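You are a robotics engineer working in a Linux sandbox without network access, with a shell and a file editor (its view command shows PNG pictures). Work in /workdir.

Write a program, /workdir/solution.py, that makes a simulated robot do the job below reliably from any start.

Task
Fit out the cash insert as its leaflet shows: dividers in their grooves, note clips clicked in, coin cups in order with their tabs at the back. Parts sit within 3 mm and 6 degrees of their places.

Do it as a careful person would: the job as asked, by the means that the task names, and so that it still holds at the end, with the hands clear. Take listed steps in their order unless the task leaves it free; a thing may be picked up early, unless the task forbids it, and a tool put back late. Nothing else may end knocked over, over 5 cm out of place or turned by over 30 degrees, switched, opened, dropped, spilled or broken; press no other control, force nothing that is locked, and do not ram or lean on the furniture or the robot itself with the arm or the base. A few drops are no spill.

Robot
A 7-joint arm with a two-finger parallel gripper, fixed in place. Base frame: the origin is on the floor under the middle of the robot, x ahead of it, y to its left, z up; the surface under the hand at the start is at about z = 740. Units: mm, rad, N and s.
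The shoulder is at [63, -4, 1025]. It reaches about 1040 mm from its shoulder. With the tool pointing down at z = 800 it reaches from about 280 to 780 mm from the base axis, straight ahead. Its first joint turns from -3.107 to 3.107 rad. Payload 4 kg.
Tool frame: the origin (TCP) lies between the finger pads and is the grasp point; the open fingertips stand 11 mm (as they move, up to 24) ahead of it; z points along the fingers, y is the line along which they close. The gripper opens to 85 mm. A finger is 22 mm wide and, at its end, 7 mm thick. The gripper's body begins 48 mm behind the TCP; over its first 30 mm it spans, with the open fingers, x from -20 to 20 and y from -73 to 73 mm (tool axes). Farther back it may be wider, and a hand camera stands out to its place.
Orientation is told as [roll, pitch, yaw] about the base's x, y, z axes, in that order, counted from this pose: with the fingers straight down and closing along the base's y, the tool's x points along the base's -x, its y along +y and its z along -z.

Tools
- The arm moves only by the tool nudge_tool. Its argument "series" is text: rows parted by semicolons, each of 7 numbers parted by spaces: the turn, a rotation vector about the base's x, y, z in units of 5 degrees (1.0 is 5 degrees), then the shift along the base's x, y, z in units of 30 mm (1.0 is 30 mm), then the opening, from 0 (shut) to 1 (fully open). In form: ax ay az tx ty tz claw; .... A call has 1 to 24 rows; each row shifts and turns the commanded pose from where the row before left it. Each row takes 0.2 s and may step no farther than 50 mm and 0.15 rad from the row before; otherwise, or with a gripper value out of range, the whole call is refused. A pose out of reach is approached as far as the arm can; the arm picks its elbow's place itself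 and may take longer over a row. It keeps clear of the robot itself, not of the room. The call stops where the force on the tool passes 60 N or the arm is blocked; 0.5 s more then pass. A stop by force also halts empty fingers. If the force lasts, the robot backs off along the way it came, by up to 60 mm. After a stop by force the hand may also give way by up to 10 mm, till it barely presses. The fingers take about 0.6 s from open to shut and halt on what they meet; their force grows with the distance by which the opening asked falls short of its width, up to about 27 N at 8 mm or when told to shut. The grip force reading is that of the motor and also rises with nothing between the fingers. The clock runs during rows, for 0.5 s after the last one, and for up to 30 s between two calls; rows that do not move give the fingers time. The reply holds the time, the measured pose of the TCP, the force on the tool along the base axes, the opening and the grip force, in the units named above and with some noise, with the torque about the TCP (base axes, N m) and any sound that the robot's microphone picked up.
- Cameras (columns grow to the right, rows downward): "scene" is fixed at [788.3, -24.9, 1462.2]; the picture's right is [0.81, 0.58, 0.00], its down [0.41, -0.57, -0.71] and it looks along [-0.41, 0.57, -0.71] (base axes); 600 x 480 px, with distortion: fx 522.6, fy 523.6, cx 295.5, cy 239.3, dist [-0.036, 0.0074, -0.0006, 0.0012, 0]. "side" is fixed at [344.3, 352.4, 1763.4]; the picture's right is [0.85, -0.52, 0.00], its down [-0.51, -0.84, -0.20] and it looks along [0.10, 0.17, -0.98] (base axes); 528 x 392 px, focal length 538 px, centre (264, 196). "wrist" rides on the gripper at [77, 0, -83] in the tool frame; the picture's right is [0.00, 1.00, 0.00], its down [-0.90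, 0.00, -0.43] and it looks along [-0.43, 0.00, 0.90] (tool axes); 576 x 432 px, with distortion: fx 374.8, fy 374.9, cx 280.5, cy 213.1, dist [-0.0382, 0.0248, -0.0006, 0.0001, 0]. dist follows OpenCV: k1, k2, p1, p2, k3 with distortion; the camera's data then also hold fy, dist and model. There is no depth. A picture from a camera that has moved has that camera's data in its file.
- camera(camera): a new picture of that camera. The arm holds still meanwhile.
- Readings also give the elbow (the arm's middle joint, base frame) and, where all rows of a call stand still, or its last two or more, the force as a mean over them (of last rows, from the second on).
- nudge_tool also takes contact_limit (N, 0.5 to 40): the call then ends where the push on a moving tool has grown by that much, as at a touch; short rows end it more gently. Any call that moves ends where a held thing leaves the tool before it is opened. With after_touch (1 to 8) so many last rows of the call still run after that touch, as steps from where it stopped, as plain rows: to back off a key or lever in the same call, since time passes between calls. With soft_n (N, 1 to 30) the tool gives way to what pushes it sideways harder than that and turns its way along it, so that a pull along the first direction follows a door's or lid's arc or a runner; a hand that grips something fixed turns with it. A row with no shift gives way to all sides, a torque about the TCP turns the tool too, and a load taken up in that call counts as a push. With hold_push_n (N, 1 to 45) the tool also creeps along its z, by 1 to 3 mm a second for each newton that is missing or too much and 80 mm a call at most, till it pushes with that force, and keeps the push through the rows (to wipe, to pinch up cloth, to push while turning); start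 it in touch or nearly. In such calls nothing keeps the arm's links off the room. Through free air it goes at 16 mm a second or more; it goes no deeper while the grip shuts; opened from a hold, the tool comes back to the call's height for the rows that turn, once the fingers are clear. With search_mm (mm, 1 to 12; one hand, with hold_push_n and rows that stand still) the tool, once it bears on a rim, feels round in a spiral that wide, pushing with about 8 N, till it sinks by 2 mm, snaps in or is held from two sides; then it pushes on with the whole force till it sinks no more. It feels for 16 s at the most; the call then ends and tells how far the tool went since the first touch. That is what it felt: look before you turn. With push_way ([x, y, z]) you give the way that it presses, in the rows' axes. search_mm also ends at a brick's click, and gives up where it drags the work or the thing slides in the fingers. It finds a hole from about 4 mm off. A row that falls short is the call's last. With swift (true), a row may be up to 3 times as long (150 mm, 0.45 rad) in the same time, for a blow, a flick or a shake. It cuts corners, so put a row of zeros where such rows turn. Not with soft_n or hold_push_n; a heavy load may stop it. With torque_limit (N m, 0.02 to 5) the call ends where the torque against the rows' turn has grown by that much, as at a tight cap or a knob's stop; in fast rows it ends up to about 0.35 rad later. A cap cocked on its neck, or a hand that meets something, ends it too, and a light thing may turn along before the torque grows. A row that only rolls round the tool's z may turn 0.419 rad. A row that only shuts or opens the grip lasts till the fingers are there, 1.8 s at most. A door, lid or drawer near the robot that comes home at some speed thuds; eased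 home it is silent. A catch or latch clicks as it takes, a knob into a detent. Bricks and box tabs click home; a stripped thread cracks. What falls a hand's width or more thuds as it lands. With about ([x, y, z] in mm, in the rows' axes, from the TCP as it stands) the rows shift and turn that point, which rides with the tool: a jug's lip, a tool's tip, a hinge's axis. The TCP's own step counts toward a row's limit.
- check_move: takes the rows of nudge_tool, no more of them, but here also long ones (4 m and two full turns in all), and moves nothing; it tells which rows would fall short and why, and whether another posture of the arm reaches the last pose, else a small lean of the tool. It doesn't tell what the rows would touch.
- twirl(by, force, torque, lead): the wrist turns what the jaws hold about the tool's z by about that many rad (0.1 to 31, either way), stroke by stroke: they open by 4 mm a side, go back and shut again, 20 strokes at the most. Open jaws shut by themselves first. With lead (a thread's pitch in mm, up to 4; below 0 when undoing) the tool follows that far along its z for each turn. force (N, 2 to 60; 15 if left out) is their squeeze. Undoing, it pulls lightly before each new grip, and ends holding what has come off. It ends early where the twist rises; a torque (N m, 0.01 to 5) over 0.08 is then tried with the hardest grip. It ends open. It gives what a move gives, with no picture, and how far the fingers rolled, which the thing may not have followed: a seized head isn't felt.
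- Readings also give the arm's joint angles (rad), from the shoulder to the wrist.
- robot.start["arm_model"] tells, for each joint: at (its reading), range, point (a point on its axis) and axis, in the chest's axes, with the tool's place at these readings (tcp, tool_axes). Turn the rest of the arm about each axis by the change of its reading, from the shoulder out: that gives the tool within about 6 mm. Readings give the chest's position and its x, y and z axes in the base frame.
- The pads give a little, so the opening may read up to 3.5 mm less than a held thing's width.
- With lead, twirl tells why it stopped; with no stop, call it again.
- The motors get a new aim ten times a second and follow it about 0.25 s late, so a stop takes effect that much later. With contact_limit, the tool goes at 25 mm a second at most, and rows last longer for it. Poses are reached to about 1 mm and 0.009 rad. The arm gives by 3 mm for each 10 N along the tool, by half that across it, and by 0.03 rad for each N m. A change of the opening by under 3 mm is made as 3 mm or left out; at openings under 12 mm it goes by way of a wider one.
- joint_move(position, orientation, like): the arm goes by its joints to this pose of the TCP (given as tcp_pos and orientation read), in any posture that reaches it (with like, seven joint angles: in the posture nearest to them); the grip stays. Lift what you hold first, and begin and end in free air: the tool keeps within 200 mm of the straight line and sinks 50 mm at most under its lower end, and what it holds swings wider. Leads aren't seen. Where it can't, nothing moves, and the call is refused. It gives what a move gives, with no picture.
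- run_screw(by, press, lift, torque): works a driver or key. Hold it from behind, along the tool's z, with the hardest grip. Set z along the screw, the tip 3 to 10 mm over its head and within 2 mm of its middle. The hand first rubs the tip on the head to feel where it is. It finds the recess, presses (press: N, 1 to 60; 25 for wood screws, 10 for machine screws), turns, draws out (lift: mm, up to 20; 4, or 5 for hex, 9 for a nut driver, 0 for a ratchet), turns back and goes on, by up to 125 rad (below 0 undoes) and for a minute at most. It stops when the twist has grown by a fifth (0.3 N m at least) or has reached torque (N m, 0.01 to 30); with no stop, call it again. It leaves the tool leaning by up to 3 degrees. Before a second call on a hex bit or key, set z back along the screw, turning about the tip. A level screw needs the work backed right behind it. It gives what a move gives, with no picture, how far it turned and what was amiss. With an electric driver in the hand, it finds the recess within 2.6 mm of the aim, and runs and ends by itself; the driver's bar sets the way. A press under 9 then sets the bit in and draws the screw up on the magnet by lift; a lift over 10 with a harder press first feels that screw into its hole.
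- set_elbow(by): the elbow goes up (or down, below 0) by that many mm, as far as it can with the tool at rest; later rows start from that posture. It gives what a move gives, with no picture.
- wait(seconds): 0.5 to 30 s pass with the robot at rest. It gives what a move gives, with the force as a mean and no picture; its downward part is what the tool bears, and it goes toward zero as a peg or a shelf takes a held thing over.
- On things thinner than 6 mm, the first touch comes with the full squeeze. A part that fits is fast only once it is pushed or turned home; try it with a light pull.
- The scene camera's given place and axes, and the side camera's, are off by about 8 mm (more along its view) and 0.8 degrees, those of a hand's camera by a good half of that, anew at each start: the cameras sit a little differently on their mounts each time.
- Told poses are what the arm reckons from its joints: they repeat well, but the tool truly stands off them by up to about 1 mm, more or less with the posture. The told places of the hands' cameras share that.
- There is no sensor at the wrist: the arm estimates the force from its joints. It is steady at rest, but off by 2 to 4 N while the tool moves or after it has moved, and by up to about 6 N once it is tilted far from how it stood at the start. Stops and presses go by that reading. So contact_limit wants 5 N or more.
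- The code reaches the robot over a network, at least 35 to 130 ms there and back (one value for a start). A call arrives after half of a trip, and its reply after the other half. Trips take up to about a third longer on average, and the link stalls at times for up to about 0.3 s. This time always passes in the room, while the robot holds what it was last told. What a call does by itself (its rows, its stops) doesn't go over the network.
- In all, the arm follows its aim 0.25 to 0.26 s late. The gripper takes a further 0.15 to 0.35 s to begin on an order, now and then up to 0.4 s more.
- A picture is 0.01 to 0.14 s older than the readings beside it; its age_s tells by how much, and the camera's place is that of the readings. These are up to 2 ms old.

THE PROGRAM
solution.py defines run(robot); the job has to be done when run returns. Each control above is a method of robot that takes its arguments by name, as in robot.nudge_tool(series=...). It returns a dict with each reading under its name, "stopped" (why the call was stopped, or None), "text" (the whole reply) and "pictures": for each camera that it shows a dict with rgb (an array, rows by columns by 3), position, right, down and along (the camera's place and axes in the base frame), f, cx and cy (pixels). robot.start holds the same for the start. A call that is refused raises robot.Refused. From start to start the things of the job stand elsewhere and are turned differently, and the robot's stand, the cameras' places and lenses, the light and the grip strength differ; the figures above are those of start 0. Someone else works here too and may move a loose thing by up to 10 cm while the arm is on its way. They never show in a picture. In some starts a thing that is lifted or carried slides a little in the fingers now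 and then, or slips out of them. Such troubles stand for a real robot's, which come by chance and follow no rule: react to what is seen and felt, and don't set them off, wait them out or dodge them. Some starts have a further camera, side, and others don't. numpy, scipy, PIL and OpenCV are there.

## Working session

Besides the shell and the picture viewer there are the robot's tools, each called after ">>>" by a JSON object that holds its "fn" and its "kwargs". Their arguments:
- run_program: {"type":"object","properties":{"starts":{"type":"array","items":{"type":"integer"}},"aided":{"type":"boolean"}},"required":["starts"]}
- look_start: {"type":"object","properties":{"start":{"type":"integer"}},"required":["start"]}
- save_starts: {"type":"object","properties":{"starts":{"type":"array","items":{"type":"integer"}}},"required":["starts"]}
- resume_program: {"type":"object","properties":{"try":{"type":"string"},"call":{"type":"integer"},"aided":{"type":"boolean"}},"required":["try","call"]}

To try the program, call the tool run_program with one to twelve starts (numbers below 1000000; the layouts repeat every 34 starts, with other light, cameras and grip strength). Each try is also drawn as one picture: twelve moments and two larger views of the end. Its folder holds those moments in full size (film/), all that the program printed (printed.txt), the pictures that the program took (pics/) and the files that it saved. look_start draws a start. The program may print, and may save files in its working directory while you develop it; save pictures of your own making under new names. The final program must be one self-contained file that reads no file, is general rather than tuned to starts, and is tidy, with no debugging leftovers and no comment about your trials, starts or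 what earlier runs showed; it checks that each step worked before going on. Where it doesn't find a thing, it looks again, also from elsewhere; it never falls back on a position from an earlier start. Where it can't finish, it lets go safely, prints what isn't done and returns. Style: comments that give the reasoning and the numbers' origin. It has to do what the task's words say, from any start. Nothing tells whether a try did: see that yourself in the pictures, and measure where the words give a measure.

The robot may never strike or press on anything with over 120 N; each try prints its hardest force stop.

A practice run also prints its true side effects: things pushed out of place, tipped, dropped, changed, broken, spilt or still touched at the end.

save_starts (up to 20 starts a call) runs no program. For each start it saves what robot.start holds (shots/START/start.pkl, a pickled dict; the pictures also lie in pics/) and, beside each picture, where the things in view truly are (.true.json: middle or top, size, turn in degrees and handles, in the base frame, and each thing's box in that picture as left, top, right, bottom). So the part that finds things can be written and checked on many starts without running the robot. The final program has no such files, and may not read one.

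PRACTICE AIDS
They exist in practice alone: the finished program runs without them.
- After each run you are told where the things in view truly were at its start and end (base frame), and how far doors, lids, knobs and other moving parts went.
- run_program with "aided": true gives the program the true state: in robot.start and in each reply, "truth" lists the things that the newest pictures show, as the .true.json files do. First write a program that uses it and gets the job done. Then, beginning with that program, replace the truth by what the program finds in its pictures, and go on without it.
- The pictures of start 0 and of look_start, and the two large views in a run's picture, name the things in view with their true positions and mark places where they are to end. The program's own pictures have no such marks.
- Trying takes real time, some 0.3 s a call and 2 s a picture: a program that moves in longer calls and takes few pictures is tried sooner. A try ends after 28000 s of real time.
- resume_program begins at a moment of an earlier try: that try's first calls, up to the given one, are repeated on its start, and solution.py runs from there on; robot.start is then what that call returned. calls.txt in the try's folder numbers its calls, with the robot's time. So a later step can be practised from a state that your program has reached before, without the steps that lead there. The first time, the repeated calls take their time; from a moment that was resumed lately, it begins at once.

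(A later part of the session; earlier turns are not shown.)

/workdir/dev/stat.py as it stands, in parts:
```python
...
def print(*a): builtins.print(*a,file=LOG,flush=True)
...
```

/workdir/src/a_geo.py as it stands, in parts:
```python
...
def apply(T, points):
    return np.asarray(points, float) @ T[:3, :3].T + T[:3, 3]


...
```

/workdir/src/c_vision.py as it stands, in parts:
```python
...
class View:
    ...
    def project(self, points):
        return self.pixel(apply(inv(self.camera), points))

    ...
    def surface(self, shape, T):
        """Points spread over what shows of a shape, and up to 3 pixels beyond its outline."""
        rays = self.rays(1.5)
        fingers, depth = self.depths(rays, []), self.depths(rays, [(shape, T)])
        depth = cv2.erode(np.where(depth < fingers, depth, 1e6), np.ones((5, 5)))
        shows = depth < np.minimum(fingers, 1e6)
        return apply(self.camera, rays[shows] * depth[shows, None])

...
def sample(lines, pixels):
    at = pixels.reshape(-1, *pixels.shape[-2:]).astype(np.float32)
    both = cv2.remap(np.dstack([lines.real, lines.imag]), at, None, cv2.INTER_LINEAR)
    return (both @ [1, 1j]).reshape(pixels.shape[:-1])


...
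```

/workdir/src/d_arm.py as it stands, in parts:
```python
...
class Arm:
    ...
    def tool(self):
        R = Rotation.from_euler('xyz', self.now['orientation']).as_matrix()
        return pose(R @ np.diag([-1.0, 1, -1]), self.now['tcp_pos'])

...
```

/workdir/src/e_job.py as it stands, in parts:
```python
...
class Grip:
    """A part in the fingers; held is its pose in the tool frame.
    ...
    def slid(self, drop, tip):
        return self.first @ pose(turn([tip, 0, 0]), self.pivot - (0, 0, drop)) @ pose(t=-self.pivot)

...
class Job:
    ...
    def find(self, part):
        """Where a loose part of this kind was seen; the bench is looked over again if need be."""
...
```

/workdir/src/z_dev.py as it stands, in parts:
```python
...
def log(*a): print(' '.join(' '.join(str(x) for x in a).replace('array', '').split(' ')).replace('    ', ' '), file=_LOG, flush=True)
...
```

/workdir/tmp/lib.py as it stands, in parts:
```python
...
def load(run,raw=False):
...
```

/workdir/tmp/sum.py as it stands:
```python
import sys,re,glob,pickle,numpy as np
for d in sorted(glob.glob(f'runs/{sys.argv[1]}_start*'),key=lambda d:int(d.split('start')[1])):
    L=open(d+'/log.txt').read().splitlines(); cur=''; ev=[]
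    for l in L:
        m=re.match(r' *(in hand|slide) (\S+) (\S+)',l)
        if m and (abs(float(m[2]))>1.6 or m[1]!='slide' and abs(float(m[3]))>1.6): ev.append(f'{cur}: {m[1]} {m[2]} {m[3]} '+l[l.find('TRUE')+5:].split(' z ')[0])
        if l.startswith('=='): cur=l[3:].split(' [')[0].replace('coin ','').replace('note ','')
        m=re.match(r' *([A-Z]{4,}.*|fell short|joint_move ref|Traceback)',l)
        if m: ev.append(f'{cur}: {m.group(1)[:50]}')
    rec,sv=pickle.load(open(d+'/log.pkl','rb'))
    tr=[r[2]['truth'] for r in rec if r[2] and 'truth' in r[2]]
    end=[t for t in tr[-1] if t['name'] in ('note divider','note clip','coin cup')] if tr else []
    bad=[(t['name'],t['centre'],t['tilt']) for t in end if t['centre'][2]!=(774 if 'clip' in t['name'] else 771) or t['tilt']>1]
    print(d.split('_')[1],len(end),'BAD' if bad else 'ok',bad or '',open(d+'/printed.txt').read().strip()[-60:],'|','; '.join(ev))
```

>>> {"fn": "run_program", "kwargs": {"starts": [0,1,5,6,7,9,10,12], "aided": true}}

```text
start 0: the program ran to its end; ended at 469 s after 321 calls; force stops 0; side effects: none; picture: runs/014_start0/film.png
truly, at the start (base frame, mm): spare cash insert middle [408.0, 531.0, 760.0], turned -46.0 degrees; note divider middle [594.0, 435.0, 769.0], turned -40.0 degrees; note divider middle [630.0, 404.0, 769.0], turned -40.0 degrees; note divider middle [667.0, 373.0, 769.0], turned -40.0 degrees; coin cup middle [149.0, 680.0, 769.0], turned -45.0 degrees; coin cup middle [292.0, 825.0, 769.0], turned -45.0 degrees; coin cup middle [279.0, 698.0, 769.0], turned -45.0 degrees; coin cup middle [205.0, 624.0, 769.0], turned -45.0 degrees; coin cup middle [222.0, 754.0, 769.0], turned -45.0 degrees; note clip middle [491.0, 332.0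, 770.0], turned -40.0 degrees; note clip middle [521.0, 306.0, 770.0], turned -40.0 degrees; note clip middle [552.0, 280.0, 770.0], turned -40.0 degrees; note clip middle [582.0, 254.0, 770.0], turned -40.0 degrees; narrow parts tray middle [579.0, 343.0, 759.0], turned -40.0 degrees
truly, at the end (base frame, mm): spare cash insert middle [408.0, 531.0, 760.0], turned -46.0 degrees; note divider middle [476.0, 505.0, 771.0], turned -46.0 degrees; note divider middle [431.0, 553.0, 771.0], turned -47.0 degrees; note divider middle [384.0, 601.0, 771.0], turned -46.0 degrees; coin cup middle [276.0, 553.0, 771.0], turned -47.0 degrees; coin cup middle [312.0, 515.0, 771.0], turned -47.0 degrees; coin cup middle [349.0, 476.0, 771.0], turned -46.0 degrees; coin cup middle [386.0, 437.0, 771.0], turned -46.0 degrees; coin cup middle [423.0, 398.0, 771.0], turned -46.0 degrees; note clip middle [487.0, 560.0, 774.0], turned -46.0 degrees; note clip middle [441.0, 608.0, 774.0], turned -46.0 degrees; note clip middle [532.0, 512.0, 774.0], turned -47.0 degrees; note clip middle [395.0, 657.0, 774.0], turned -47.0 degrees; narrow parts tray middle [580.0, 342.0, 759.0], turned -40.0 degrees; cash insert leaflet middle [694.0, 708.0, 873.0], turned -40.0 degrees; narrow parts tray middle [250.0, 726.0, 746.0], turned -45.0 degrees
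The insert is fitted out.

start 1: the program ran to its end; ended at 548 s after 381 calls; force stops 0; side effects: none; picture: runs/014_start1/film.png
truly, at the start (base frame, mm): spare cash insert middle [305.0, 511.0, 760.0], turned -42.0 degrees; note divider middle [562.0, 449.0, 769.0], turned -47.0 degrees; note divider middle [595.0, 414.0, 769.0], turned -47.0 degrees; note divider middle [628.0, 379.0, 769.0], turned -47.0 degrees; coin cup middle [48.0, 679.0, 769.0], turned -40.0 degrees; coin cup middle [178.0, 836.0, 769.0], turned -40.0 degrees; coin cup middle [176.0, 708.0, 769.0], turned -40.0 degrees; coin cup middle [110.0, 628.0, 769.0], turned -40.0 degrees; coin cup middle [115.0, 759.0, 769.0], turned -40.0 degrees; note clip middle [448.0, 359.0, 770.0], turned -47.0 degrees; note clip middle [475.0, 330.0, 770.0], turned -47.0 degrees; note clip middle [502.0, 301.0, 770.0], turned -47.0 degrees; note clip middle [529.0, 271.0, 770.0], turned -47.0 degrees; narrow parts tray middle [536.0, 360.0, 759.0], turned -47.0 degrees
truly, at the end (base frame, mm): spare cash insert middle [305.0, 511.0, 760.0], turned -42.0 degrees; note divider middle [376.0, 490.0, 771.0], turned -42.0 degrees; note divider middle [326.0, 534.0, 771.0], turned -42.0 degrees; note divider middle [277.0, 579.0, 771.0], turned -42.0 degrees; coin cup middle [171.0, 521.0, 771.0], turned -42.0 degrees; coin cup middle [178.0, 836.0, 769.0], turned -40.0 degrees; coin cup middle [252.0, 450.0, 771.0], turned -41.0 degrees; coin cup middle [291.0, 415.0, 771.0], turned -42.0 degrees; coin cup middle [331.0, 380.0, 771.0], turned -42.0 degrees; note clip middle [381.0, 546.0, 774.0], turned -42.0 degrees; note clip middle [431.0, 502.0, 774.0], turned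 -42.0 degrees; note clip middle [282.0, 635.0, 774.0], turned -42.0 degrees; note clip middle [332.0, 591.0, 774.0], turned -42.0 degrees; narrow parts tray middle [537.0, 359.0, 759.0], turned -47.0 degrees; cash insert leaflet middle [589.0, 746.0, 873.0], turned -40.0 degrees; narrow parts tray middle [145.0, 734.0, 746.0], turned -40.0 degrees
Not in place: yellow coin cup

start 5: the program ran to its end; ended at 612 s after 404 calls; force stops 0; side effects: none; picture: runs/014_start5/film.png
truly, at the start (base frame, mm): spare cash insert middle [372.0, 517.0, 760.0], turned -49.0 degrees; note divider middle [623.0, 427.0, 769.0], turned -49.0 degrees; note divider middle [654.0, 391.0, 769.0], turned -49.0 degrees; note divider middle [686.0, 354.0, 769.0], turned -49.0 degrees; coin cup middle [74.0, 672.0, 769.0], turned -43.0 degrees; coin cup middle [214.0, 820.0, 769.0], turned -43.0 degrees; coin cup middle [203.0, 693.0, 769.0], turned -43.0 degrees; coin cup middle [132.0, 617.0, 769.0], turned -43.0 degrees; coin cup middle [145.0, 748.0, 769.0], turned -43.0 degrees; note clip middle [505.0, 341.0, 770.0], turned -49.0 degrees; note clip middle [531.0, 311.0, 770.0], turned -49.0 degrees; note clip middle [557.0, 281.0, 770.0], turned -49.0 degrees; note clip middle [583.0, 250.0, 770.0], turned -49.0 degrees; narrow parts tray middle [174.0, 720.0, 746.0], turned -43.0 degrees
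truly, at the end (base frame, mm): spare cash insert middle [371.0, 516.0, 760.0], turned -50.0 degrees; note divider middle [438.0, 485.0, 771.0], turned -50.0 degrees; note divider middle [395.0, 536.0, 771.0], turned -50.0 degrees; note divider middle [352.0, 587.0, 771.0], turned -50.0 degrees; coin cup middle [240.0, 545.0, 771.0], turned -49.0 degrees; coin cup middle [254.0, 779.0, 769.0], turned -51.0 degrees; coin cup middle [310.0, 464.0, 771.0], turned -50.0 degrees; coin cup middle [344.0, 423.0, 771.0], turned -49.0 degrees; coin cup middle [378.0, 382.0, 771.0], turned -50.0 degrees; note clip middle [494.0, 489.0, 774.0], turned -50.0 degrees; note clip middle [408.0, 591.0, 774.0], turned -50.0 degrees; note clip middle [451.0, 540.0, 774.0], turned -50.0 degrees; note clip middle [365.0, 642.0, 774.0], turned -50.0 degrees; narrow parts tray middle [594.0, 339.0, 759.0], turned -49.0 degrees; cash insert leaflet middle [631.0, 779.0, 873.0], turned -45.0 degrees; narrow parts tray middle [174.0, 720.0, 746.0], turned -43.0 degrees
Not in place: yellow coin cup

start 6: the program ran to its end; ended at 469 s after 333 calls; force stops 0; side effects: none; picture: runs/014_start6/film.png
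truly, at the start (base frame, mm): spare cash insert middle [393.0, 473.0, 760.0], turned -43.0 degrees; note divider middle [585.0, 351.0, 769.0], turned -40.0 degrees; note divider middle [622.0, 320.0, 769.0], turned -40.0 degrees; note divider middle [659.0, 289.0, 769.0], turned -40.0 degrees; coin cup middle [89.0, 600.0, 769.0], turned -49.0 degrees; coin cup middle [243.0, 734.0, 769.0], turned -49.0 degrees; coin cup middle [220.0, 608.0, 769.0], turned -49.0 degrees; coin cup middle [141.0, 540.0, 769.0], turned -49.0 degrees; coin cup middle [167.0, 668.0, 769.0], turned -49.0 degrees; note clip middle [483.0, 247.0, 770.0], turned -40.0 degrees; note clip middle [513.0, 221.0, 770.0], turned -40.0 degrees; note clip middle [544.0, 195.0, 770.0], turned -40.0 degrees; note clip middle [575.0, 170.0, 770.0], turned -40.0 degrees; narrow parts tray middle [193.0, 638.0, 746.0], turned -49.0 degrees
truly, at the end (base frame, mm): spare cash insert middle [392.0, 472.0, 760.0], turned -43.0 degrees; note divider middle [463.0, 450.0, 771.0], turned -43.0 degrees; note divider middle [365.0, 540.0, 771.0], turned -43.0 degrees; note divider middle [413.0, 494.0, 771.0], turned -43.0 degrees; coin cup middle [259.0, 485.0, 771.0], turned -44.0 degrees; coin cup middle [298.0, 448.0, 771.0], turned -43.0 degrees; coin cup middle [336.0, 413.0, 771.0], turned -44.0 degrees; coin cup middle [374.0, 376.0, 771.0], turned -45.0 degrees; coin cup middle [415.0, 339.0, 771.0], turned -44.0 degrees; note clip middle [420.0, 551.0, 774.0], turned -43.0 degrees; note clip middle [517.0, 460.0, 774.0], turned -43.0 degrees; note clip middle [469.0, 505.0, 774.0], turned -43.0 degrees; note clip middle [372.0, 596.0, 774.0], turned -43.0 degrees; cash insert leaflet middle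 [664.0, 681.0, 873.0], turned -49.0 degrees; narrow parts tray middle [571.0, 258.0, 759.0], turned -40.0 degrees; narrow parts tray middle [193.0, 638.0, 746.0], turned -49.0 degrees
The insert is fitted out.

start 7: the program ran to its end; ended at 501 s after 355 calls; force stops 0; side effects: none; picture: runs/014_start7/film.png
truly, at the start (base frame, mm): spare cash insert middle [272.0, 491.0, 760.0], turned -50.0 degrees; note divider middle [488.0, 377.0, 769.0], turned -40.0 degrees; note divider middle [524.0, 346.0, 769.0], turned -40.0 degrees; note divider middle [561.0, 315.0, 769.0], turned -40.0 degrees; coin cup middle [-19.0, 622.0, 769.0], turned -45.0 degrees; coin cup middle [126.0, 765.0, 769.0], turned -45.0 degrees; coin cup middle [111.0, 638.0, 769.0], turned -45.0 degrees; coin cup middle [37.0, 565.0, 769.0], turned -45.0 degrees; coin cup middle [55.0, 695.0, 769.0], turned -45.0 degrees; note clip middle [385.0, 274.0, 770.0], turned -40.0 degrees; note clip middle [415.0, 248.0, 770.0], turned -40.0 degrees; note clip middle [446.0, 222.0, 770.0], turned -40.0 degrees; note clip middle [476.0, 196.0, 770.0], turned -40.0 degrees; narrow parts tray middle [473.0, 285.0, 759.0], turned -40.0 degrees; cash insert leaflet middle [543.0, 640.0, 873.0], turned -48.0 degrees
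truly, at the end (base frame, mm): spare cash insert middle [272.0, 491.0, 760.0], turned -50.0 degrees; note divider middle [339.0, 462.0, 771.0], turned -50.0 degrees; note divider middle [296.0, 512.0, 771.0], turned -50.0 degrees; note divider middle [253.0, 563.0, 771.0], turned -50.0 degrees; coin cup middle [141.0, 520.0, 771.0], turned -50.0 degrees; coin cup middle [175.0, 481.0, 771.0], turned -50.0 degrees; coin cup middle [209.0, 440.0, 771.0], turned -51.0 degrees; coin cup middle [243.0, 398.0, 771.0], turned -49.0 degrees; coin cup middle [279.0, 358.0, 771.0], turned -50.0 degrees; note clip middle [266.0, 617.0, 774.0], turned -50.0 degrees; note clip middle [352.0, 516.0, 774.0], turned -49.0 degrees; note clip middle [395.0, 465.0, 774.0], turned -49.0 degrees; note clip middle [309.0, 567.0, 774.0], turned -50.0 degrees; cash insert leaflet middle [543.0, 640.0, 873.0], turned -48.0 degrees; narrow parts tray middle [472.0, 285.0, 759.0], turned -40.0 degrees; narrow parts tray middle [83.0, 666.0, 746.0], turned -45.0 degrees
The insert is fitted out.

start 9: the program ran to its end; ended at 452 s after 321 calls; force stops 0; side effects: none; picture: runs/014_start9/film.png
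truly, at the start (base frame, mm): spare cash insert middle [381.0, 451.0, 760.0], turned -39.0 degrees; note divider middle [544.0, 315.0, 769.0], turned -41.0 degrees; note divider middle [580.0, 283.0, 769.0], turned -41.0 degrees; note divider middle [617.0, 252.0, 769.0], turned -41.0 degrees; coin cup middle [93.0, 598.0, 769.0], turned -45.0 degrees; coin cup middle [238.0, 743.0, 769.0], turned -45.0 degrees; coin cup middle [223.0, 615.0, 769.0], turned -45.0 degrees; coin cup middle [150.0, 542.0, 769.0], turned -45.0 degrees; coin cup middle [167.0, 672.0, 769.0], turned -45.0 degrees; note clip middle [440.0, 212.0, 770.0], turned -41.0 degrees; note clip middle [470.0, 186.0, 770.0], turned -41.0 degrees; note clip middle [501.0, 160.0, 770.0], turned -41.0 degrees; note clip middle [531.0, 134.0, 770.0], turned -41.0 degrees; narrow parts tray middle [528.0, 223.0, 759.0], turned -41.0 degrees; cash insert leaflet middle [629.0, 612.0, 873.0], turned -47.0 degrees
truly, at the end (base frame, mm): spare cash insert middle [381.0, 451.0, 760.0], turned -39.0 degrees; note divider middle [453.0, 434.0, 771.0], turned -39.0 degrees; note divider middle [349.0, 518.0, 771.0], turned -40.0 degrees; note divider middle [401.0, 476.0, 771.0], turned -39.0 degrees; coin cup middle [246.0, 456.0, 771.0], turned -40.0 degrees; coin cup middle [289.0, 422.0, 771.0], turned -39.0 degrees; coin cup middle [329.0, 389.0, 771.0], turned -40.0 degrees; coin cup middle [371.0, 355.0, 771.0], turned -40.0 degrees; coin cup middle [412.0, 321.0, 771.0], turned -39.0 degrees; note clip middle [404.0, 532.0, 774.0], turned -39.0 degrees; note clip middle [506.0, 448.0, 774.0], turned -40.0 degrees; note clip middle [455.0, 490.0, 774.0], turned -40.0 degrees; note clip middle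 [352.0, 574.0, 774.0], turned -39.0 degrees; cash insert leaflet middle [629.0, 612.0, 873.0], turned -47.0 degrees; narrow parts tray middle [528.0, 223.0, 759.0], turned -41.0 degrees; narrow parts tray middle [195.0, 644.0, 746.0], turned -45.0 degrees
The insert is fitted out.

start 10: the program ran to its end; ended at 490 s after 342 calls; force stops 0; side effects: none; picture: runs/014_start10/film.png
truly, at the start (base frame, mm): spare cash insert middle [376.0, 447.0, 760.0], turned -47.0 degrees; note divider middle [642.0, 376.0, 769.0], turned -48.0 degrees; note divider middle [674.0, 340.0, 769.0], turned -48.0 degrees; note divider middle [706.0, 304.0, 769.0], turned -48.0 degrees; coin cup middle [93.0, 613.0, 769.0], turned -42.0 degrees; coin cup middle [230.0, 764.0, 769.0], turned -42.0 degrees; coin cup middle [223.0, 636.0, 769.0], turned -42.0 degrees; coin cup middle [153.0, 559.0, 769.0], turned -42.0 degrees; coin cup middle [163.0, 690.0, 769.0], turned -42.0 degrees; note clip middle [526.0, 288.0, 770.0], turned -48.0 degrees; note clip middle [552.0, 258.0, 770.0], turned -48.0 degrees; note clip middle [579.0, 228.0, 770.0], turned -48.0 degrees; note clip middle [606.0, 198.0, 770.0], turned -48.0 degrees; narrow parts tray middle [614.0, 287.0, 759.0], turned -48.0 degrees
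truly, at the end (base frame, mm): spare cash insert middle [376.0, 447.0, 760.0], turned -47.0 degrees; note divider middle [445.0, 421.0, 771.0], turned -47.0 degrees; note divider middle [400.0, 469.0, 771.0], turned -47.0 degrees; note divider middle [354.0, 517.0, 771.0], turned -47.0 degrees; coin cup middle [244.0, 471.0, 771.0], turned -47.0 degrees; coin cup middle [281.0, 431.0, 771.0], turned -47.0 degrees; coin cup middle [317.0, 392.0, 771.0], turned -47.0 degrees; coin cup middle [354.0, 353.0, 771.0], turned -48.0 degrees; coin cup middle [390.0, 314.0, 771.0], turned -47.0 degrees; note clip middle [365.0, 573.0, 774.0], turned -47.0 degrees; note clip middle [501.0, 427.0, 774.0], turned -47.0 degrees; note clip middle [410.0, 524.0, 774.0], turned -47.0 degrees; note clip middle [455.0, 476.0, 774.0], turned -47.0 degrees; narrow parts tray middle [614.0, 287.0, 759.0], turned -48.0 degrees; cash insert leaflet middle [662.0, 669.0, 873.0], turned -43.0 degrees; narrow parts tray middle [193.0, 663.0, 746.0], turned -42.0 degrees
The insert is fitted out.

start 12: the program ran to its end; ended at 468 s after 321 calls; force stops 0; side effects: none; picture: runs/014_start12/film.png
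truly, at the start (base frame, mm): spare cash insert middle [278.0, 417.0, 760.0], turned -41.0 degrees; note divider middle [490.0, 304.0, 769.0], turned -46.0 degrees; note divider middle [523.0, 269.0, 769.0], turned -46.0 degrees; note divider middle [556.0, 234.0, 769.0], turned -46.0 degrees; coin cup middle [-23.0, 557.0, 769.0], turned -49.0 degrees; coin cup middle [132.0, 691.0, 769.0], turned -49.0 degrees; coin cup middle [108.0, 565.0, 769.0], turned -49.0 degrees; coin cup middle [30.0, 497.0, 769.0], turned -49.0 degrees; coin cup middle [56.0, 625.0, 769.0], turned -49.0 degrees; note clip middle [377.0, 213.0, 770.0], turned -47.0 degrees; note clip middle [404.0, 183.0, 770.0], turned -46.0 degrees; note clip middle [432.0, 154.0, 770.0], turned -46.0 degrees; note clip middle [459.0, 125.0, 770.0], turned -46.0 degrees; narrow parts tray middle [465.0, 214.0, 759.0], turned -46.0 degrees; cash insert leaflet middle [514.0, 619.0, 873.0], turned -43.0 degrees
truly, at the end (base frame, mm): spare cash insert middle [277.0, 417.0, 760.0], turned -40.0 degrees; note divider middle [348.0, 398.0, 771.0], turned -41.0 degrees; note divider middle [298.0, 441.0, 771.0], turned -41.0 degrees; note divider middle [247.0, 484.0, 771.0], turned -40.0 degrees; coin cup middle [143.0, 425.0, 771.0], turned -41.0 degrees; coin cup middle [184.0, 390.0, 771.0], turned -41.0 degrees; coin cup middle [225.0, 355.0, 771.0], turned -41.0 degrees; coin cup middle [265.0, 321.0, 771.0], turned -41.0 degrees; coin cup middle [306.0, 286.0, 771.0], turned -41.0 degrees; note clip middle [352.0, 454.0, 774.0], turned -41.0 degrees; note clip middle [403.0, 411.0, 774.0], turned -40.0 degrees; note clip middle [302.0, 497.0, 774.0], turned -40.0 degrees; note clip middle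 [251.0, 541.0, 774.0], turned -40.0 degrees; cash insert leaflet middle [514.0, 619.0, 873.0], turned -43.0 degrees; narrow parts tray middle [465.0, 214.0, 759.0], turned -46.0 degrees; narrow parts tray middle [82.0, 595.0, 746.0], turned -49.0 degrees
The insert is fitted out.
```

```bash
cd /workdir && python3 tmp/sum.py 014; for s in 1 5; do awk '/== yellow/{f=1} /== green/{f=0} f' runs/014_start$s/log.txt | grep -v 'pic$' | sed 's/stopped in row.*got/STOP/' | cut -c1-170 | head -16; done
```

```text
start0 12 ok  The insert is fitted out. | white cup: in hand 0.0 4.5 [-1.1 -0.9  0.2] tilt 4; white cup: in hand 0.5 4.0 [-1.5 -0.4  0.5] tilt 0; yellow cup: in hand -3.0 0.0 [-1.7 -0.1 -3.2] tilt 0; red cup: in hand 0.0 4.0 [-1.   0.7 -0. ] tilt 4; red cup: in hand 1.0 4.0 [-0.6  1.1  1.5] tilt 0; red cup: in hand -0.5 3.5 [-1.2  0.9 -0.5] tilt 0
start1 12 BAD [('coin cup', [178.0, 836.0, 769.0], 0)] Not in place: yellow coin cup | divider 2: slide 4.1 TRUE [ 0.4 -0.2  0.1] tilt 0; yellow cup: fell short; yellow cup: REFUSED joint_move it found no way there; nothing ; yellow cup: joint_move ref; yellow cup: MISSED; yellow cup: fell short; yellow cup: REFUSED joint_move it found no way there; nothing ; yellow cup: joint_move ref; yellow cup: MISSED; yellow cup: fell short; yellow cup: REFUSED joint_move it found no way there; nothing ; yellow cup: joint_move ref; yellow cup: MISSED; yellow cup: fell short; yellow cup: REFUSED joint_move it found no way there; nothing ; yellow cup: joint_move ref; yellow cup: MISSED; yellow cup: fell short; yellow cup: REFUSED joint_move it found no way there; nothing ; yellow cup: joint_move ref; yellow cup: MISSED; yellow cup: fell short; yellow cup: REFUSED joint_move it found no way there; nothing ; yellow cup: joint_move ref; yellow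 cup: MISSED; yellow cup: fell short; yellow cup: REFUSED joint_move it found no way there; nothing ; yellow cup: joint_move ref; green cup: in hand 2.0 -1.0 [0.7 0.3 1.5] tilt 1; green cup: in hand 2.0 -2.0 [0.6 0.2 1.3] tilt 0
start5 12 BAD [('coin cup', [254.0, 779.0, 769.0], 0)] Not in place: yellow coin cup | divider 1: slide 24.3 TRUE [ 0.5 -0.1 -0. ] tilt 0; clip 2: in hand 1.5 4.0 [ 0.5  0.2 -0.1] tilt 4; clip 2: in hand 1.5 4.0 [-0.1  0.4  0.3] tilt 0; yellow cup: MISSED; yellow cup: fell short; yellow cup: REFUSED joint_move it found no way there; nothing ; yellow cup: joint_move ref; yellow cup: MISSED; yellow cup: fell short; yellow cup: fell short; yellow cup: REFUSED joint_move it found no way there; nothing ; yellow cup: joint_move ref; yellow cup: MISSED; yellow cup: fell short; yellow cup: fell short; yellow cup: REFUSED joint_move it found no way there; nothing ; yellow cup: joint_move ref; yellow cup: MISSED; yellow cup: fell short; yellow cup: fell short; yellow cup: REFUSED joint_move it found no way there; nothing ; yellow cup: joint_move ref; yellow cup: MISSED; yellow cup: fell short; yellow cup: fell short; yellow cup: REFUSED joint_move it found no way there; nothing ; yellow cup: joint_move ref; yellow cup: MISSED; yellow cup: fell short
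start6 12 ok  The insert is fitted out. | green cup: MISSED
start7 12 ok  The insert is fitted out. | divider 1: slide 13.0 TRUE [ 0.8  1.  -0.4] tilt 0; divider 3: slide 6.3 TRUE [ 0.1  0.7 -0.5] tilt 0; clip 1: in hand 1.0 4.0 [ 0.8  0.4 -0.9] tilt 4; clip 1: PRESS; clip 2: in hand 2.0 3.5 [ 0.1  0.4 -0.6] tilt 4; clip 2: in hand 1.5 3.5 [ 0.5  0.4 -1.1] tilt 0; yellow cup: in hand 6.5 -6.0 [0.5 1.4 3.7] tilt 0; red cup: DROPPED
start9 12 ok  The insert is fitted out. | divider 2: slide 6.6 TRUE [ 0.1  0.8 -0.1] tilt 0
start10 12 ok  The insert is fitted out. | divider 1: slide 3.1 TRUE [0.7 0.7 0.1] tilt 0; clip 2: PRESS; yellow cup: MISSED; green cup: in hand 0.5 3.5 [0.2 0.9 0. ] tilt 3; green cup: in hand 0.5 3.5 [-0.   0.7 -0.4] tilt 0; green cup: in hand 0.5 3.5 [ 0.7  0.2 -0. ] tilt 0
start12 12 ok  The insert is fitted out. | 
== yellow coin cup [187.9 846.4 744. ] [  0. 0.  140.2]
   #218 t315 [172.5, 723.4, 901.2] F [-1.5, 0.5, -0.4] w 60.0 0.0   
   #219 t315 [171.7, 723.3, 900.9] F [-0.6, 0.6, -1.1] w 60.0 0.0   
fell short (99.49390480223038, 1.2309626277022376) clock: 315.4
tcp_pos: [171.7, 723.3, 900.9]
orientation: [0.037, 0.166, -0.348]
wrist_force: [-0.6, 0.6, -1.1]
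wrist_torque: [0.0, -0.07, 0.16]
grip_width: 60.0
grip_force: 0.0
joint angles: [1.346, 1.323, -0.518, 0.019, 0.354, 1.74, 1.403]
elbow: [157.1, 396.1, 1131.1]
out of reach, approached as f
   REFUSED joint_move it found no way there; nothing moved
joint_move refused
   #221 t316 [172.6, 724.6, 901.0] F [-1.0, -0.6, -0.7] w 60.0 0.1   
== yellow coin cup [213.1 820.7 744. ] [  0. 0.  -43.2]
   #219 t342 [228.5, 837.5, 899.6] F [-0.3, -0.9, -0.7] w 60.0 0.0   
  approach [213.5 820.3 744. ] [  0. 0.  -43.3] 0.8 [ 0.6   0.01 -0.  ]
   #221 t344 [229.4, 837.7, 846.7] F [-1.3, -0.2, -0.6] w 42.9 0.0   
  approach [220.8 815.3 744. ] [ -0.   -0.  135.4] 0.09 [8.71 1.3  0.  ]
MISSED
   #223 t347 [68.8, 661.6, 1062.8] F [-0.7, 0.7, -2.2] w 43.3 0.0   
   #225 t349 [216.9, 571.8, 1062.1] F [-1.2, 0.4, -1.4] w 43.3 0.1   
   #227 t351 [494.1, 407.3, 1061.7] F [-0.9, 0.1, -0.3] w 42.9 0.0   
   #229 t353 [644.8, 322.1, 1061.6] F [-1.9, 0.1, -0.1] w 42.9 0.0   
  sight yellow coin cup [253.2 779.7 743.9] [  0. 0.  -50.8] 0.79 0.65
  sight yellow coin cup [266.8 790.8 743.9] [  0.   -0.  129.4] 0.57 0.37
  sight yellow coin cup [240.2 769.1 743.9] [ -0.   -0.  129.3] 0.54 0.37
  sight yellow coin cup [ 18.4 899.2 744. ] [  0.   -0.  108.9] 0.41 0.1
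== yellow coin cup [253.2 779.7 743.9] [  0. 0.  -50.8]
   #231 t361 [270.6, 795.6, 900.3] F [-0.3, 0.8, -0.8] w 60.0 0.0   
```

```bash
cd /workdir && grep 'sight yellow' runs/014_start1/log.txt | head -8; awk '/== yellow/{f=1} /== green/{f=0} f' runs/014_start5/log.txt | grep -v 'pic$' | sed 's/stopped in row.*got/STOP/' | cut -c1-200 | sed -n 15,42p; python3 - <<'E'
import pickle,numpy as np
rec,sv=pickle.load(open('runs/014_start5/log.pkl','rb'))
for n in range(229,238):
    if rec[n][0]!='camera' and rec[n][2]: print(n,rec[n][2]['joint angles'],rec[n][2]['orientation'],rec[n][2]['text'][rec[n][2]['text'].find('elbow'):][:300].replace('\n',' | '))
E
```

```text
  sight yellow coin cup [187.9 846.4 744. ] [  0. 0.  140.2] 0.75 0.39
  sight yellow coin cup [176.1 832.4 744. ] [ -0.   -0.  -39.8] 0.63 0.4
  sight yellow coin cup [200.7 861.6 744. ] [  0. 0.  139.8] 0.45 0.27
  sight yellow coin cup [158.8 811.1 744. ] [ -0. 0.  140.8] 0.44 0.33
  sight yellow coin cup [187.8 846.4 744. ] [  0. 0.  140.1] 0.75 0.39
  sight yellow coin cup [175.8 832.1 744. ] [ -0. 0.  -39.9] 0.63 0.41
  sight yellow coin cup [200.6 861.5 744. ] [  0. 0.  139.9] 0.45 0.28
  sight yellow coin cup [158.6 810.8 744. ] [ -0. 0.  141.2] 0.44 0.34
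== yellow coin cup [253.2 779.7 743.9] [  0. 0.  -50.8]
   #231 t361 [270.6, 795.6, 900.3] F [-0.3, 0.8, -0.8] w 60.0 0.0   
  approach [253.3 778.9 743.9] [  0. 0.  -50.8] 0.8 [ 0.68 -0.45  0.  ]
   #233 t362 [272.2, 794.4, 846.7] F [-1.3, 0.5, -1.1] w 43.3 0.0   
  approach [250.9 777.5 743.9] [ -0.   -0.  129.1] 0.79 [-0.46 -2.68 -0.01]
   #235 t366 [254.1, 778.0, 845.1] F [0.6, 0.5, -0.6] w 42.9 0.1   
   #236 t366 [253.9, 778.1, 845.6] F [0.6, 0.5, -0.6] w 42.9 0.1   
fell short (33.63139115886465, 1.8977910074806537) clock: 366.3
tcp_pos: [253.9, 778.1, 845.6]
orientation: [0.05, 0.274, -1.201]
wrist_force: [0.6, 0.5, -0.6]
mean force: [0.6, 0.55, -0.59]
wrist_torque: [0.01, 0.08, -0.15]
grip_width: 42.9
grip_force: 0.1
joint angles: [1.274, 1.393, -0.147, 0.045, 0.019, 1.457, 0.653]
elbow: [186.0, 393.9, 1100.1
   REFUSED joint_move it found no way there; nothing moved
joint_move refused
   #238 t368 [251.8, 774.3, 844.9] F [0.6, 0.1, -0.6] w 42.9 0.1   
   #239 t369 [249.8, 772.5, 844.3] F [0.5, 0.3, -0.6] w 43.3 0.0   
MISSED
   #240 t370 [249.5, 771.0, 867.6] F [0.1, -0.1, -1.3] w 43.3 0.1   
fell short (286.4908365025188, 0.5915447440341529) clock: 370.5
tcp_pos: [249.5, 771.0, 867.6]
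orientation: [0.083, 0.264, -0.988]
wrist_force: [0.1, -0.1, -1.3]
wrist_torque: [0.2, 0.08, -0.08]
229 [0.536, 0.56, 0.066, 1.136, -0.051, 1.007, 0.042] [0.004, 0.44, -2.628] elbow: [255.1, 109.9, 1381.0] | joints allow a turn about the tool's z of: [3.491, -3.491] | chest position: [-0.0, 0.2, 1025.0] | chest axes: [[1.0, 0.0, 0.0], [0.0, 1.0, 0.0], [0.0, 0.0, 1.0]]
231 [1.499, 1.162, 0.248, 0.501, 0.157, 1.089, -0.808] [-0.002, 0.546, -2.459] elbow: [93.2, 385.1, 1191.1] | joints allow a turn about the tool's z of: [2.443, -4.014] | chest position: [-0.0, 0.2, 1025.0] | chest axes: [[1.0, 0.0001, 0.0], [-0.0001, 1.0, 0.0], [0.0, 0.0, 1.0]]
233 [1.513, 1.192, 0.262, 0.614, 0.171, 0.949, -0.853] [0.002, 0.555, -2.458] elbow: [87.8, 391.0, 1178.8] | joints allow a turn about the tool's z of: [2.443, -4.014] | chest position: [-0.0, 0.2, 1025.0] | chest axes: [[1.0, 0.0, 0.0], [0.0, 1.0, 0.0], [0.0, 0.0, 1.0]]
235 [1.274, 1.393, -0.147, 0.044, 0.019, 1.457, 0.654] [0.05, 0.272, -1.199] elbow: [187.0, 394.1, 1100.1] | out of reach, approached as far as the arm can: row 10 (row 10: joint 4 at its end (1 is at the shoulder); short by 2.0 mm and 0.07 rad) | joints allow a turn about the tool's z of: [3.665, -2.269] | chest position: [-0.0, 0.2, 1025.0] | chest axes: [[1.0, 0.0, 0.0], [0.0, 1.
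236 [1.274, 1.393, -0.147, 0.045, 0.019, 1.457, 0.653] [0.05, 0.274, -1.201] elbow: [186.0, 393.9, 1100.1] | joints allow a turn about the tool's z of: [3.665, -2.269] | chest position: [-0.0, 0.2, 1025.0] | chest axes: [[1.0, 0.0, 0.0], [0.0, 1.0, 0.0], [0.0, 0.0, 1.0]]
```

```bash
cd /workdir && for s in 0 1 7; do grep -E '^==|in hand|DROPPED' runs/014_start$s/log.txt | awk '/^==/{p=$2" "$3;next}{print p":"$0}' | grep -E 'yellow|green|red' | sed -E 's/ +/ /g' | cut -c1-90; done; awk '/== red/{f=1} f' runs/014_start7/log.txt | grep -v 'pic$' | sed 's/stopped in row.*got/STOP/' | cut -c1-200 | sed -n 6,12p
```

```text
yellow coin: in hand -1.0 0.0 0.66 0.65 TRUE [-1.3 -0.8 -0.2] tilt 0 z 835.0
yellow coin: in hand 0.0 0.0 0.64 0.64 TRUE [-1.2 -0.7 0.3] tilt 0 z 812.0
yellow coin: in hand -3.0 0.0 0.65 0.61 TRUE [-1.7 -0.1 -3.2] tilt 0 z 771.0
green coin: in hand -1.0 0.0 0.87 0.81 TRUE [-0.8 0.4 -1. ] tilt 0 z 835.0
green coin: in hand -1.0 0.0 0.88 0.82 TRUE [-0.9 0.2 -0.8] tilt 0 z 812.0
green coin: in hand -1.5 -0.5 0.84 0.77 TRUE [-1.3 0.5 -1.2] tilt 0 z 771.0
red coin: in hand 0.0 4.0 0.67 0.49 TRUE [-1. 0.7 -0. ] tilt 4 z 834.0
red coin: in hand 1.0 4.0 0.72 0.47 TRUE [-0.6 1.1 1.5] tilt 0 z 813.0
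red coin: in hand -0.5 3.5 0.67 0.5 TRUE [-1.2 0.9 -0.5] tilt 0 z 771.0
green coin: in hand 2.0 -1.0 0.8 0.78 TRUE [0.7 0.3 1.5] tilt 1 z 836.0
green coin: in hand 1.5 -1.0 0.8 0.78 TRUE [0.3 0.3 1.2] tilt 1 z 814.0
green coin: in hand 2.0 -2.0 0.82 0.72 TRUE [0.6 0.2 1.3] tilt 0 z 771.0
red coin: in hand 1.0 -0.5 0.71 0.7 TRUE [-0.5 0.4 0.6] tilt 0 z 836.0
red coin: in hand 0.5 -0.5 0.71 0.7 TRUE [-0.5 0.2 -0.1] tilt 0 z 813.0
red coin: in hand 0.5 -1.5 0.62 0.59 TRUE [-0.4 1. -0. ] tilt 0 z 771.0
yellow coin: in hand 0.0 -0.5 0.8 0.79 TRUE [0.2 1.8 0.1] tilt 1 z 835.0
yellow coin: in hand -0.5 -0.5 0.79 0.78 TRUE [ 0.6 1.4 -0.7] tilt 1 z 813.0
yellow coin: in hand 6.5 -6.0 0.74 0.67 TRUE [0.5 1.4 3.7] tilt 0 z 771.0
green coin: in hand 0.5 0.0 0.86 0.85 TRUE [-0.3 1.5 0.4] tilt 0 z 835.0
green coin: in hand 0.0 0.0 0.86 0.86 TRUE [-0.6 1.2 0.3] tilt 0 z 814.0
green coin: in hand 0.0 0.0 0.84 0.84 TRUE [-0.7 1.1 0.4] tilt 0 z 771.0
red coin:DROPPED
red coin: in hand 0.5 0.0 0.85 0.82 TRUE [-0. 1.1 0.2] tilt 0 z 835.0
red coin: in hand -0.5 0.0 0.85 0.85 TRUE [-0. 0.3 -0.4] tilt 0 z 813.0
red coin: in hand 0.0 -0.5 0.83 0.82 TRUE [ 0.5 0.7 -0.2] tilt 0 z 771.0
   #306 t432 [75.1, 714.7, 835.6] F [-1.5, -0.3, -1.3] w 42.9 0.0   
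   #307 t434 [75.3, 715.2, 799.3] F [0.1, -0.1, -0.3] w 42.9 0.0 {'contact_limit': 10}  
   #308 t436 [74.7, 715.5, 800.5] F [-0.1, -2.9, 2.7] w 33.9 40.6   
   #310 t438 [75.3, 715.6, 824.4] F [-1.0, 0.6, -2.2] w 33.9 0.0   
   #311 t438 [75.4, 715.7, 828.8] F [-0.5, -1.6, -1.7] w 0.0 30.1  stopped in row 1: the held thing left the tool; the commanded pose is now the measured one 
DROPPED
   #312 t440 [75.5, 715.7, 828.5] F [-1.3, -0.9, -1.4] w 43.2 0.1   
```

```bash
cd /workdir && cat > tmp/g1.py <<'E'
exec(open('tmp/lib.py').read())
from scipy.spatial import cKDTree
parts={p.name:p for p in [k(n) for k,c in ((Divider,3),(Clip,4),(Cup,5)) for n in range(c)]}
def lines(v,eps,off):
    image=np.log(v.image+off); s=cv2.Sobel(image,-1,1,0)+1j*cv2.Sobel(image,-1,0,1)
    return (s**2).sum(2)/((np.abs(s)**2).sum(2)+eps)
VAR={'base':(99,0.15,1500),'near2.5':(2.5,0.15,1500),'near2.5 all':(2.5,0.15,4000),'near2.5 e.05':(2.5,0.05,2500),'near1.8':(1.8,0.1,1500)}
D=np.arange(-8,12.1,0.5); TI=np.radians(np.arange(-10,10.1,0.5))
out=[]
for d in sorted(glob.glob(f'runs/{sys.argv[1]}_start*')):
    V,sv,rec=load(d[5:]); cache={}
    for h in sv['hand']:
        p=parts[h['part']]; a,b=V[h['ref']],V[h['n']]
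        if h['ref'] not in cache:
            g=Grip(p,h['first'],a.tool,a); P=a.surface(p.shape,a.tool@g.first); Q=apply(inv(a.tool@g.first),P); dist=cKDTree(p.shape.points).query(Q)[0]; tm={}
            for k,(near,eps,cnt) in VAR.items():
                l=sample(lines(a,eps,30),a.project(P))*(dist<near); keep=np.argsort(-np.abs(l))[:cnt]; keep=keep[np.abs(l[keep])>0]; tm[k]=(Q[keep],l[keep])
            cache[h['ref']]=g,tm
        g,tm=cache[h['ref']]
        # truth relative to the truth at the grasp
        def tr(v):
            m=apply(v.tool@g.first,p.shape.middle); t=min([t for t in v.truth if t['name'].split()[-1] in p.name],key=lambda t:np.linalg.norm(m-t['centre']))
            return (t['centre']-m)@(v.tool@g.first)[:3,:3],t['tilt']
        e=tr(b)[0]-tr(a)[0]; S={}
        for k,(Q,l) in tm.items():
            L=lines(b,VAR[k][1],30); down=-D[:,None,None]*(b.tool@g.first)[:3,2]
            S[k]=(np.real([sample(L,b.project(apply(b.tool@g.slid(0,t),Q)+down))@l.conj() for t in TI])/np.sum(np.abs(l)**2)).astype(np.float32)
        out.append((d[5:],h['n'],p.name,e,tr(b)[1],S))
pickle.dump(out,open(f'tmp/g1_{sys.argv[1]}.pkl','wb'))
E
time python3 tmp/g1.py 014
cat > tmp/g2.py <<'E'
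import pickle,numpy as np,sys
np.set_printoptions(suppress=True,linewidth=220,precision=1,legacy='1.25')
D=np.arange(-8,12.1,0.5); TI=np.arange(-10,10.1,0.5)
out=sum([pickle.load(open(f'tmp/g1_{r}.pkl','rb')) for r in sys.argv[1:]],[])
for pen in (0,0.08):
  for k in out[0][5]:
    R=[]
    for o in out:
        S=o[5][k]-pen*(1-np.exp(-(D[None]/4)**2-(TI[:,None]/4)**2)); i,j=np.unravel_index(S.argmax(),S.shape); R.append((D[j],TI[i]))
    R=np.array(R); 
    for kind in ('cup','clip'):
        m=np.array([kind in o[2] for o in out]); r=R[m]; q=r[r[:,1]<2.5]
        print(pen,k,kind,len(r),'slides',len(r)-len(q),'rest: drop sd %.2f max %.1f tip sd %.2f max %.1f'%(q[:,0].std(),abs(q[:,0]).max(),q[:,1].std(),abs(q[:,1]).max()),end=' | ')
    print()
E
python3 tmp/g2.py 014
```

```text
0 base cup 114 slides 8 rest: drop sd 0.94 max 6.5 tip sd 0.66 max 6.0 | 0 base clip 66 slides 5 rest: drop sd 0.49 max 1.0 tip sd 0.18 max 0.5 | 
0 near2.5 cup 114 slides 9 rest: drop sd 0.81 max 4.0 tip sd 0.62 max 4.5 | 0 near2.5 clip 66 slides 5 rest: drop sd 0.51 max 1.0 tip sd 0.20 max 1.0 | 
0 near2.5 all cup 114 slides 9 rest: drop sd 0.82 max 4.0 tip sd 0.61 max 4.5 | 0 near2.5 all clip 66 slides 5 rest: drop sd 0.50 max 1.0 tip sd 0.20 max 1.0 | 
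0 near2.5 e.05 cup 114 slides 10 rest: drop sd 0.74 max 3.5 tip sd 0.60 max 4.0 | 0 near2.5 e.05 clip 66 slides 5 rest: drop sd 0.51 max 1.0 tip sd 0.21 max 0.5 | 
0 near1.8 cup 114 slides 10 rest: drop sd 0.69 max 2.5 tip sd 0.54 max 2.5 | 0 near1.8 clip 66 slides 5 rest: drop sd 0.49 max 1.0 tip sd 0.19 max 0.5 | 
0.08 base cup 114 slides 8 rest: drop sd 0.57 max 2.0 tip sd 0.29 max 2.0 | 0.08 base clip 66 slides 5 rest: drop sd 0.48 max 1.0 tip sd 0.18 max 0.5 | 
0.08 near2.5 cup 114 slides 7 rest: drop sd 0.55 max 1.5 tip sd 0.43 max 2.0 | 0.08 near2.5 clip 66 slides 5 rest: drop sd 0.45 max 1.0 tip sd 0.13 max 0.5 | 
0.08 near2.5 all cup 114 slides 7 rest: drop sd 0.53 max 1.5 tip sd 0.42 max 2.0 | 0.08 near2.5 all clip 66 slides 5 rest: drop sd 0.44 max 1.0 tip sd 0.13 max 0.5 | 
0.08 near2.5 e.05 cup 114 slides 6 rest: drop sd 0.58 max 3.0 tip sd 0.51 max 2.0 | 0.08 near2.5 e.05 clip 66 slides 5 rest: drop sd 0.44 max 1.0 tip sd 0.16 max 0.5 | 
0.08 near1.8 cup 114 slides 7 rest: drop sd 0.63 max 3.0 tip sd 0.50 max 2.0 | 0.08 near1.8 clip 66 slides 5 rest: drop sd 0.45 max 1.0 tip sd 0.15 max 0.5 | 
real	3m14.029s
user	6m14.729s
sys	0m2.143s
```

```bash
cd /workdir && cat >> tmp/g2.py <<'E'
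for o in out:
    S=o[5]['base']-0.08*(1-np.exp(-(D[None]/4)**2-(TI[:,None]/4)**2)); i,j=np.unravel_index(S.argmax(),S.shape)
    if abs(TI[i])>1 or abs(D[j])>1.4 or np.abs(o[3]).max()>1.7 or o[4]>1: print(o[0],o[1],o[2],D[j],TI[i],'true',o[3],o[4])
E
python3 tmp/g2.py 014 | tail -n +11
```

```text
014_start0 207 white coin cup 0.0 4.5 true [-0.2  1.1 -2.4] 4
014_start0 210 white coin cup 0.5 4.0 true [-0.6  1.5 -2.4] 0
014_start0 235 yellow coin cup -2.0 0.0 true [-0.3  0.6 -0.1] 0
014_start0 260 green coin cup -1.5 -0.5 true [-0.2 -0.1  0.7] 0
014_start0 304 red coin cup 0.0 3.5 true [-0.6  2.1 -2.2] 4
014_start0 307 red coin cup 1.0 3.5 true [-0.2  2.5 -1.6] 0
014_start0 310 red coin cup -0.5 3.5 true [-0.8  2.2 -1.9] 0
014_start1 154 note clip 3 0.5 0.0 true [ 0.3  0.4 -0. ] 2
014_start1 320 green coin cup 2.0 -2.0 true [ 0.5 -0.4  0.4] 0
014_start10 256 yellow coin cup -1.5 0.0 true [ 0.7 -0.6 -0.1] 0
014_start10 275 green coin cup 0.5 3.0 true [-0.4  1.3 -2.5] 3
014_start10 278 green coin cup 0.5 3.0 true [-0.6  1.2 -2.9] 0
014_start10 281 green coin cup 1.0 3.0 true [ 0.1  0.6 -2.5] 0
014_start5 129 note clip 2 1.5 4.0 true [ 0.2  1.7 -4.3] 4
014_start5 132 note clip 2 1.5 4.0 true [-0.4  1.9 -3.9] 0
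014_start7 111 note clip 1 1.0 4.0 true [ 0.5  0.7 -3.3] 4
014_start7 138 note clip 2 2.0 3.5 true [-0.5  1.1 -4.8] 4
014_start7 141 note clip 2 1.5 3.5 true [-0.1  1.2 -4.8] 0
```

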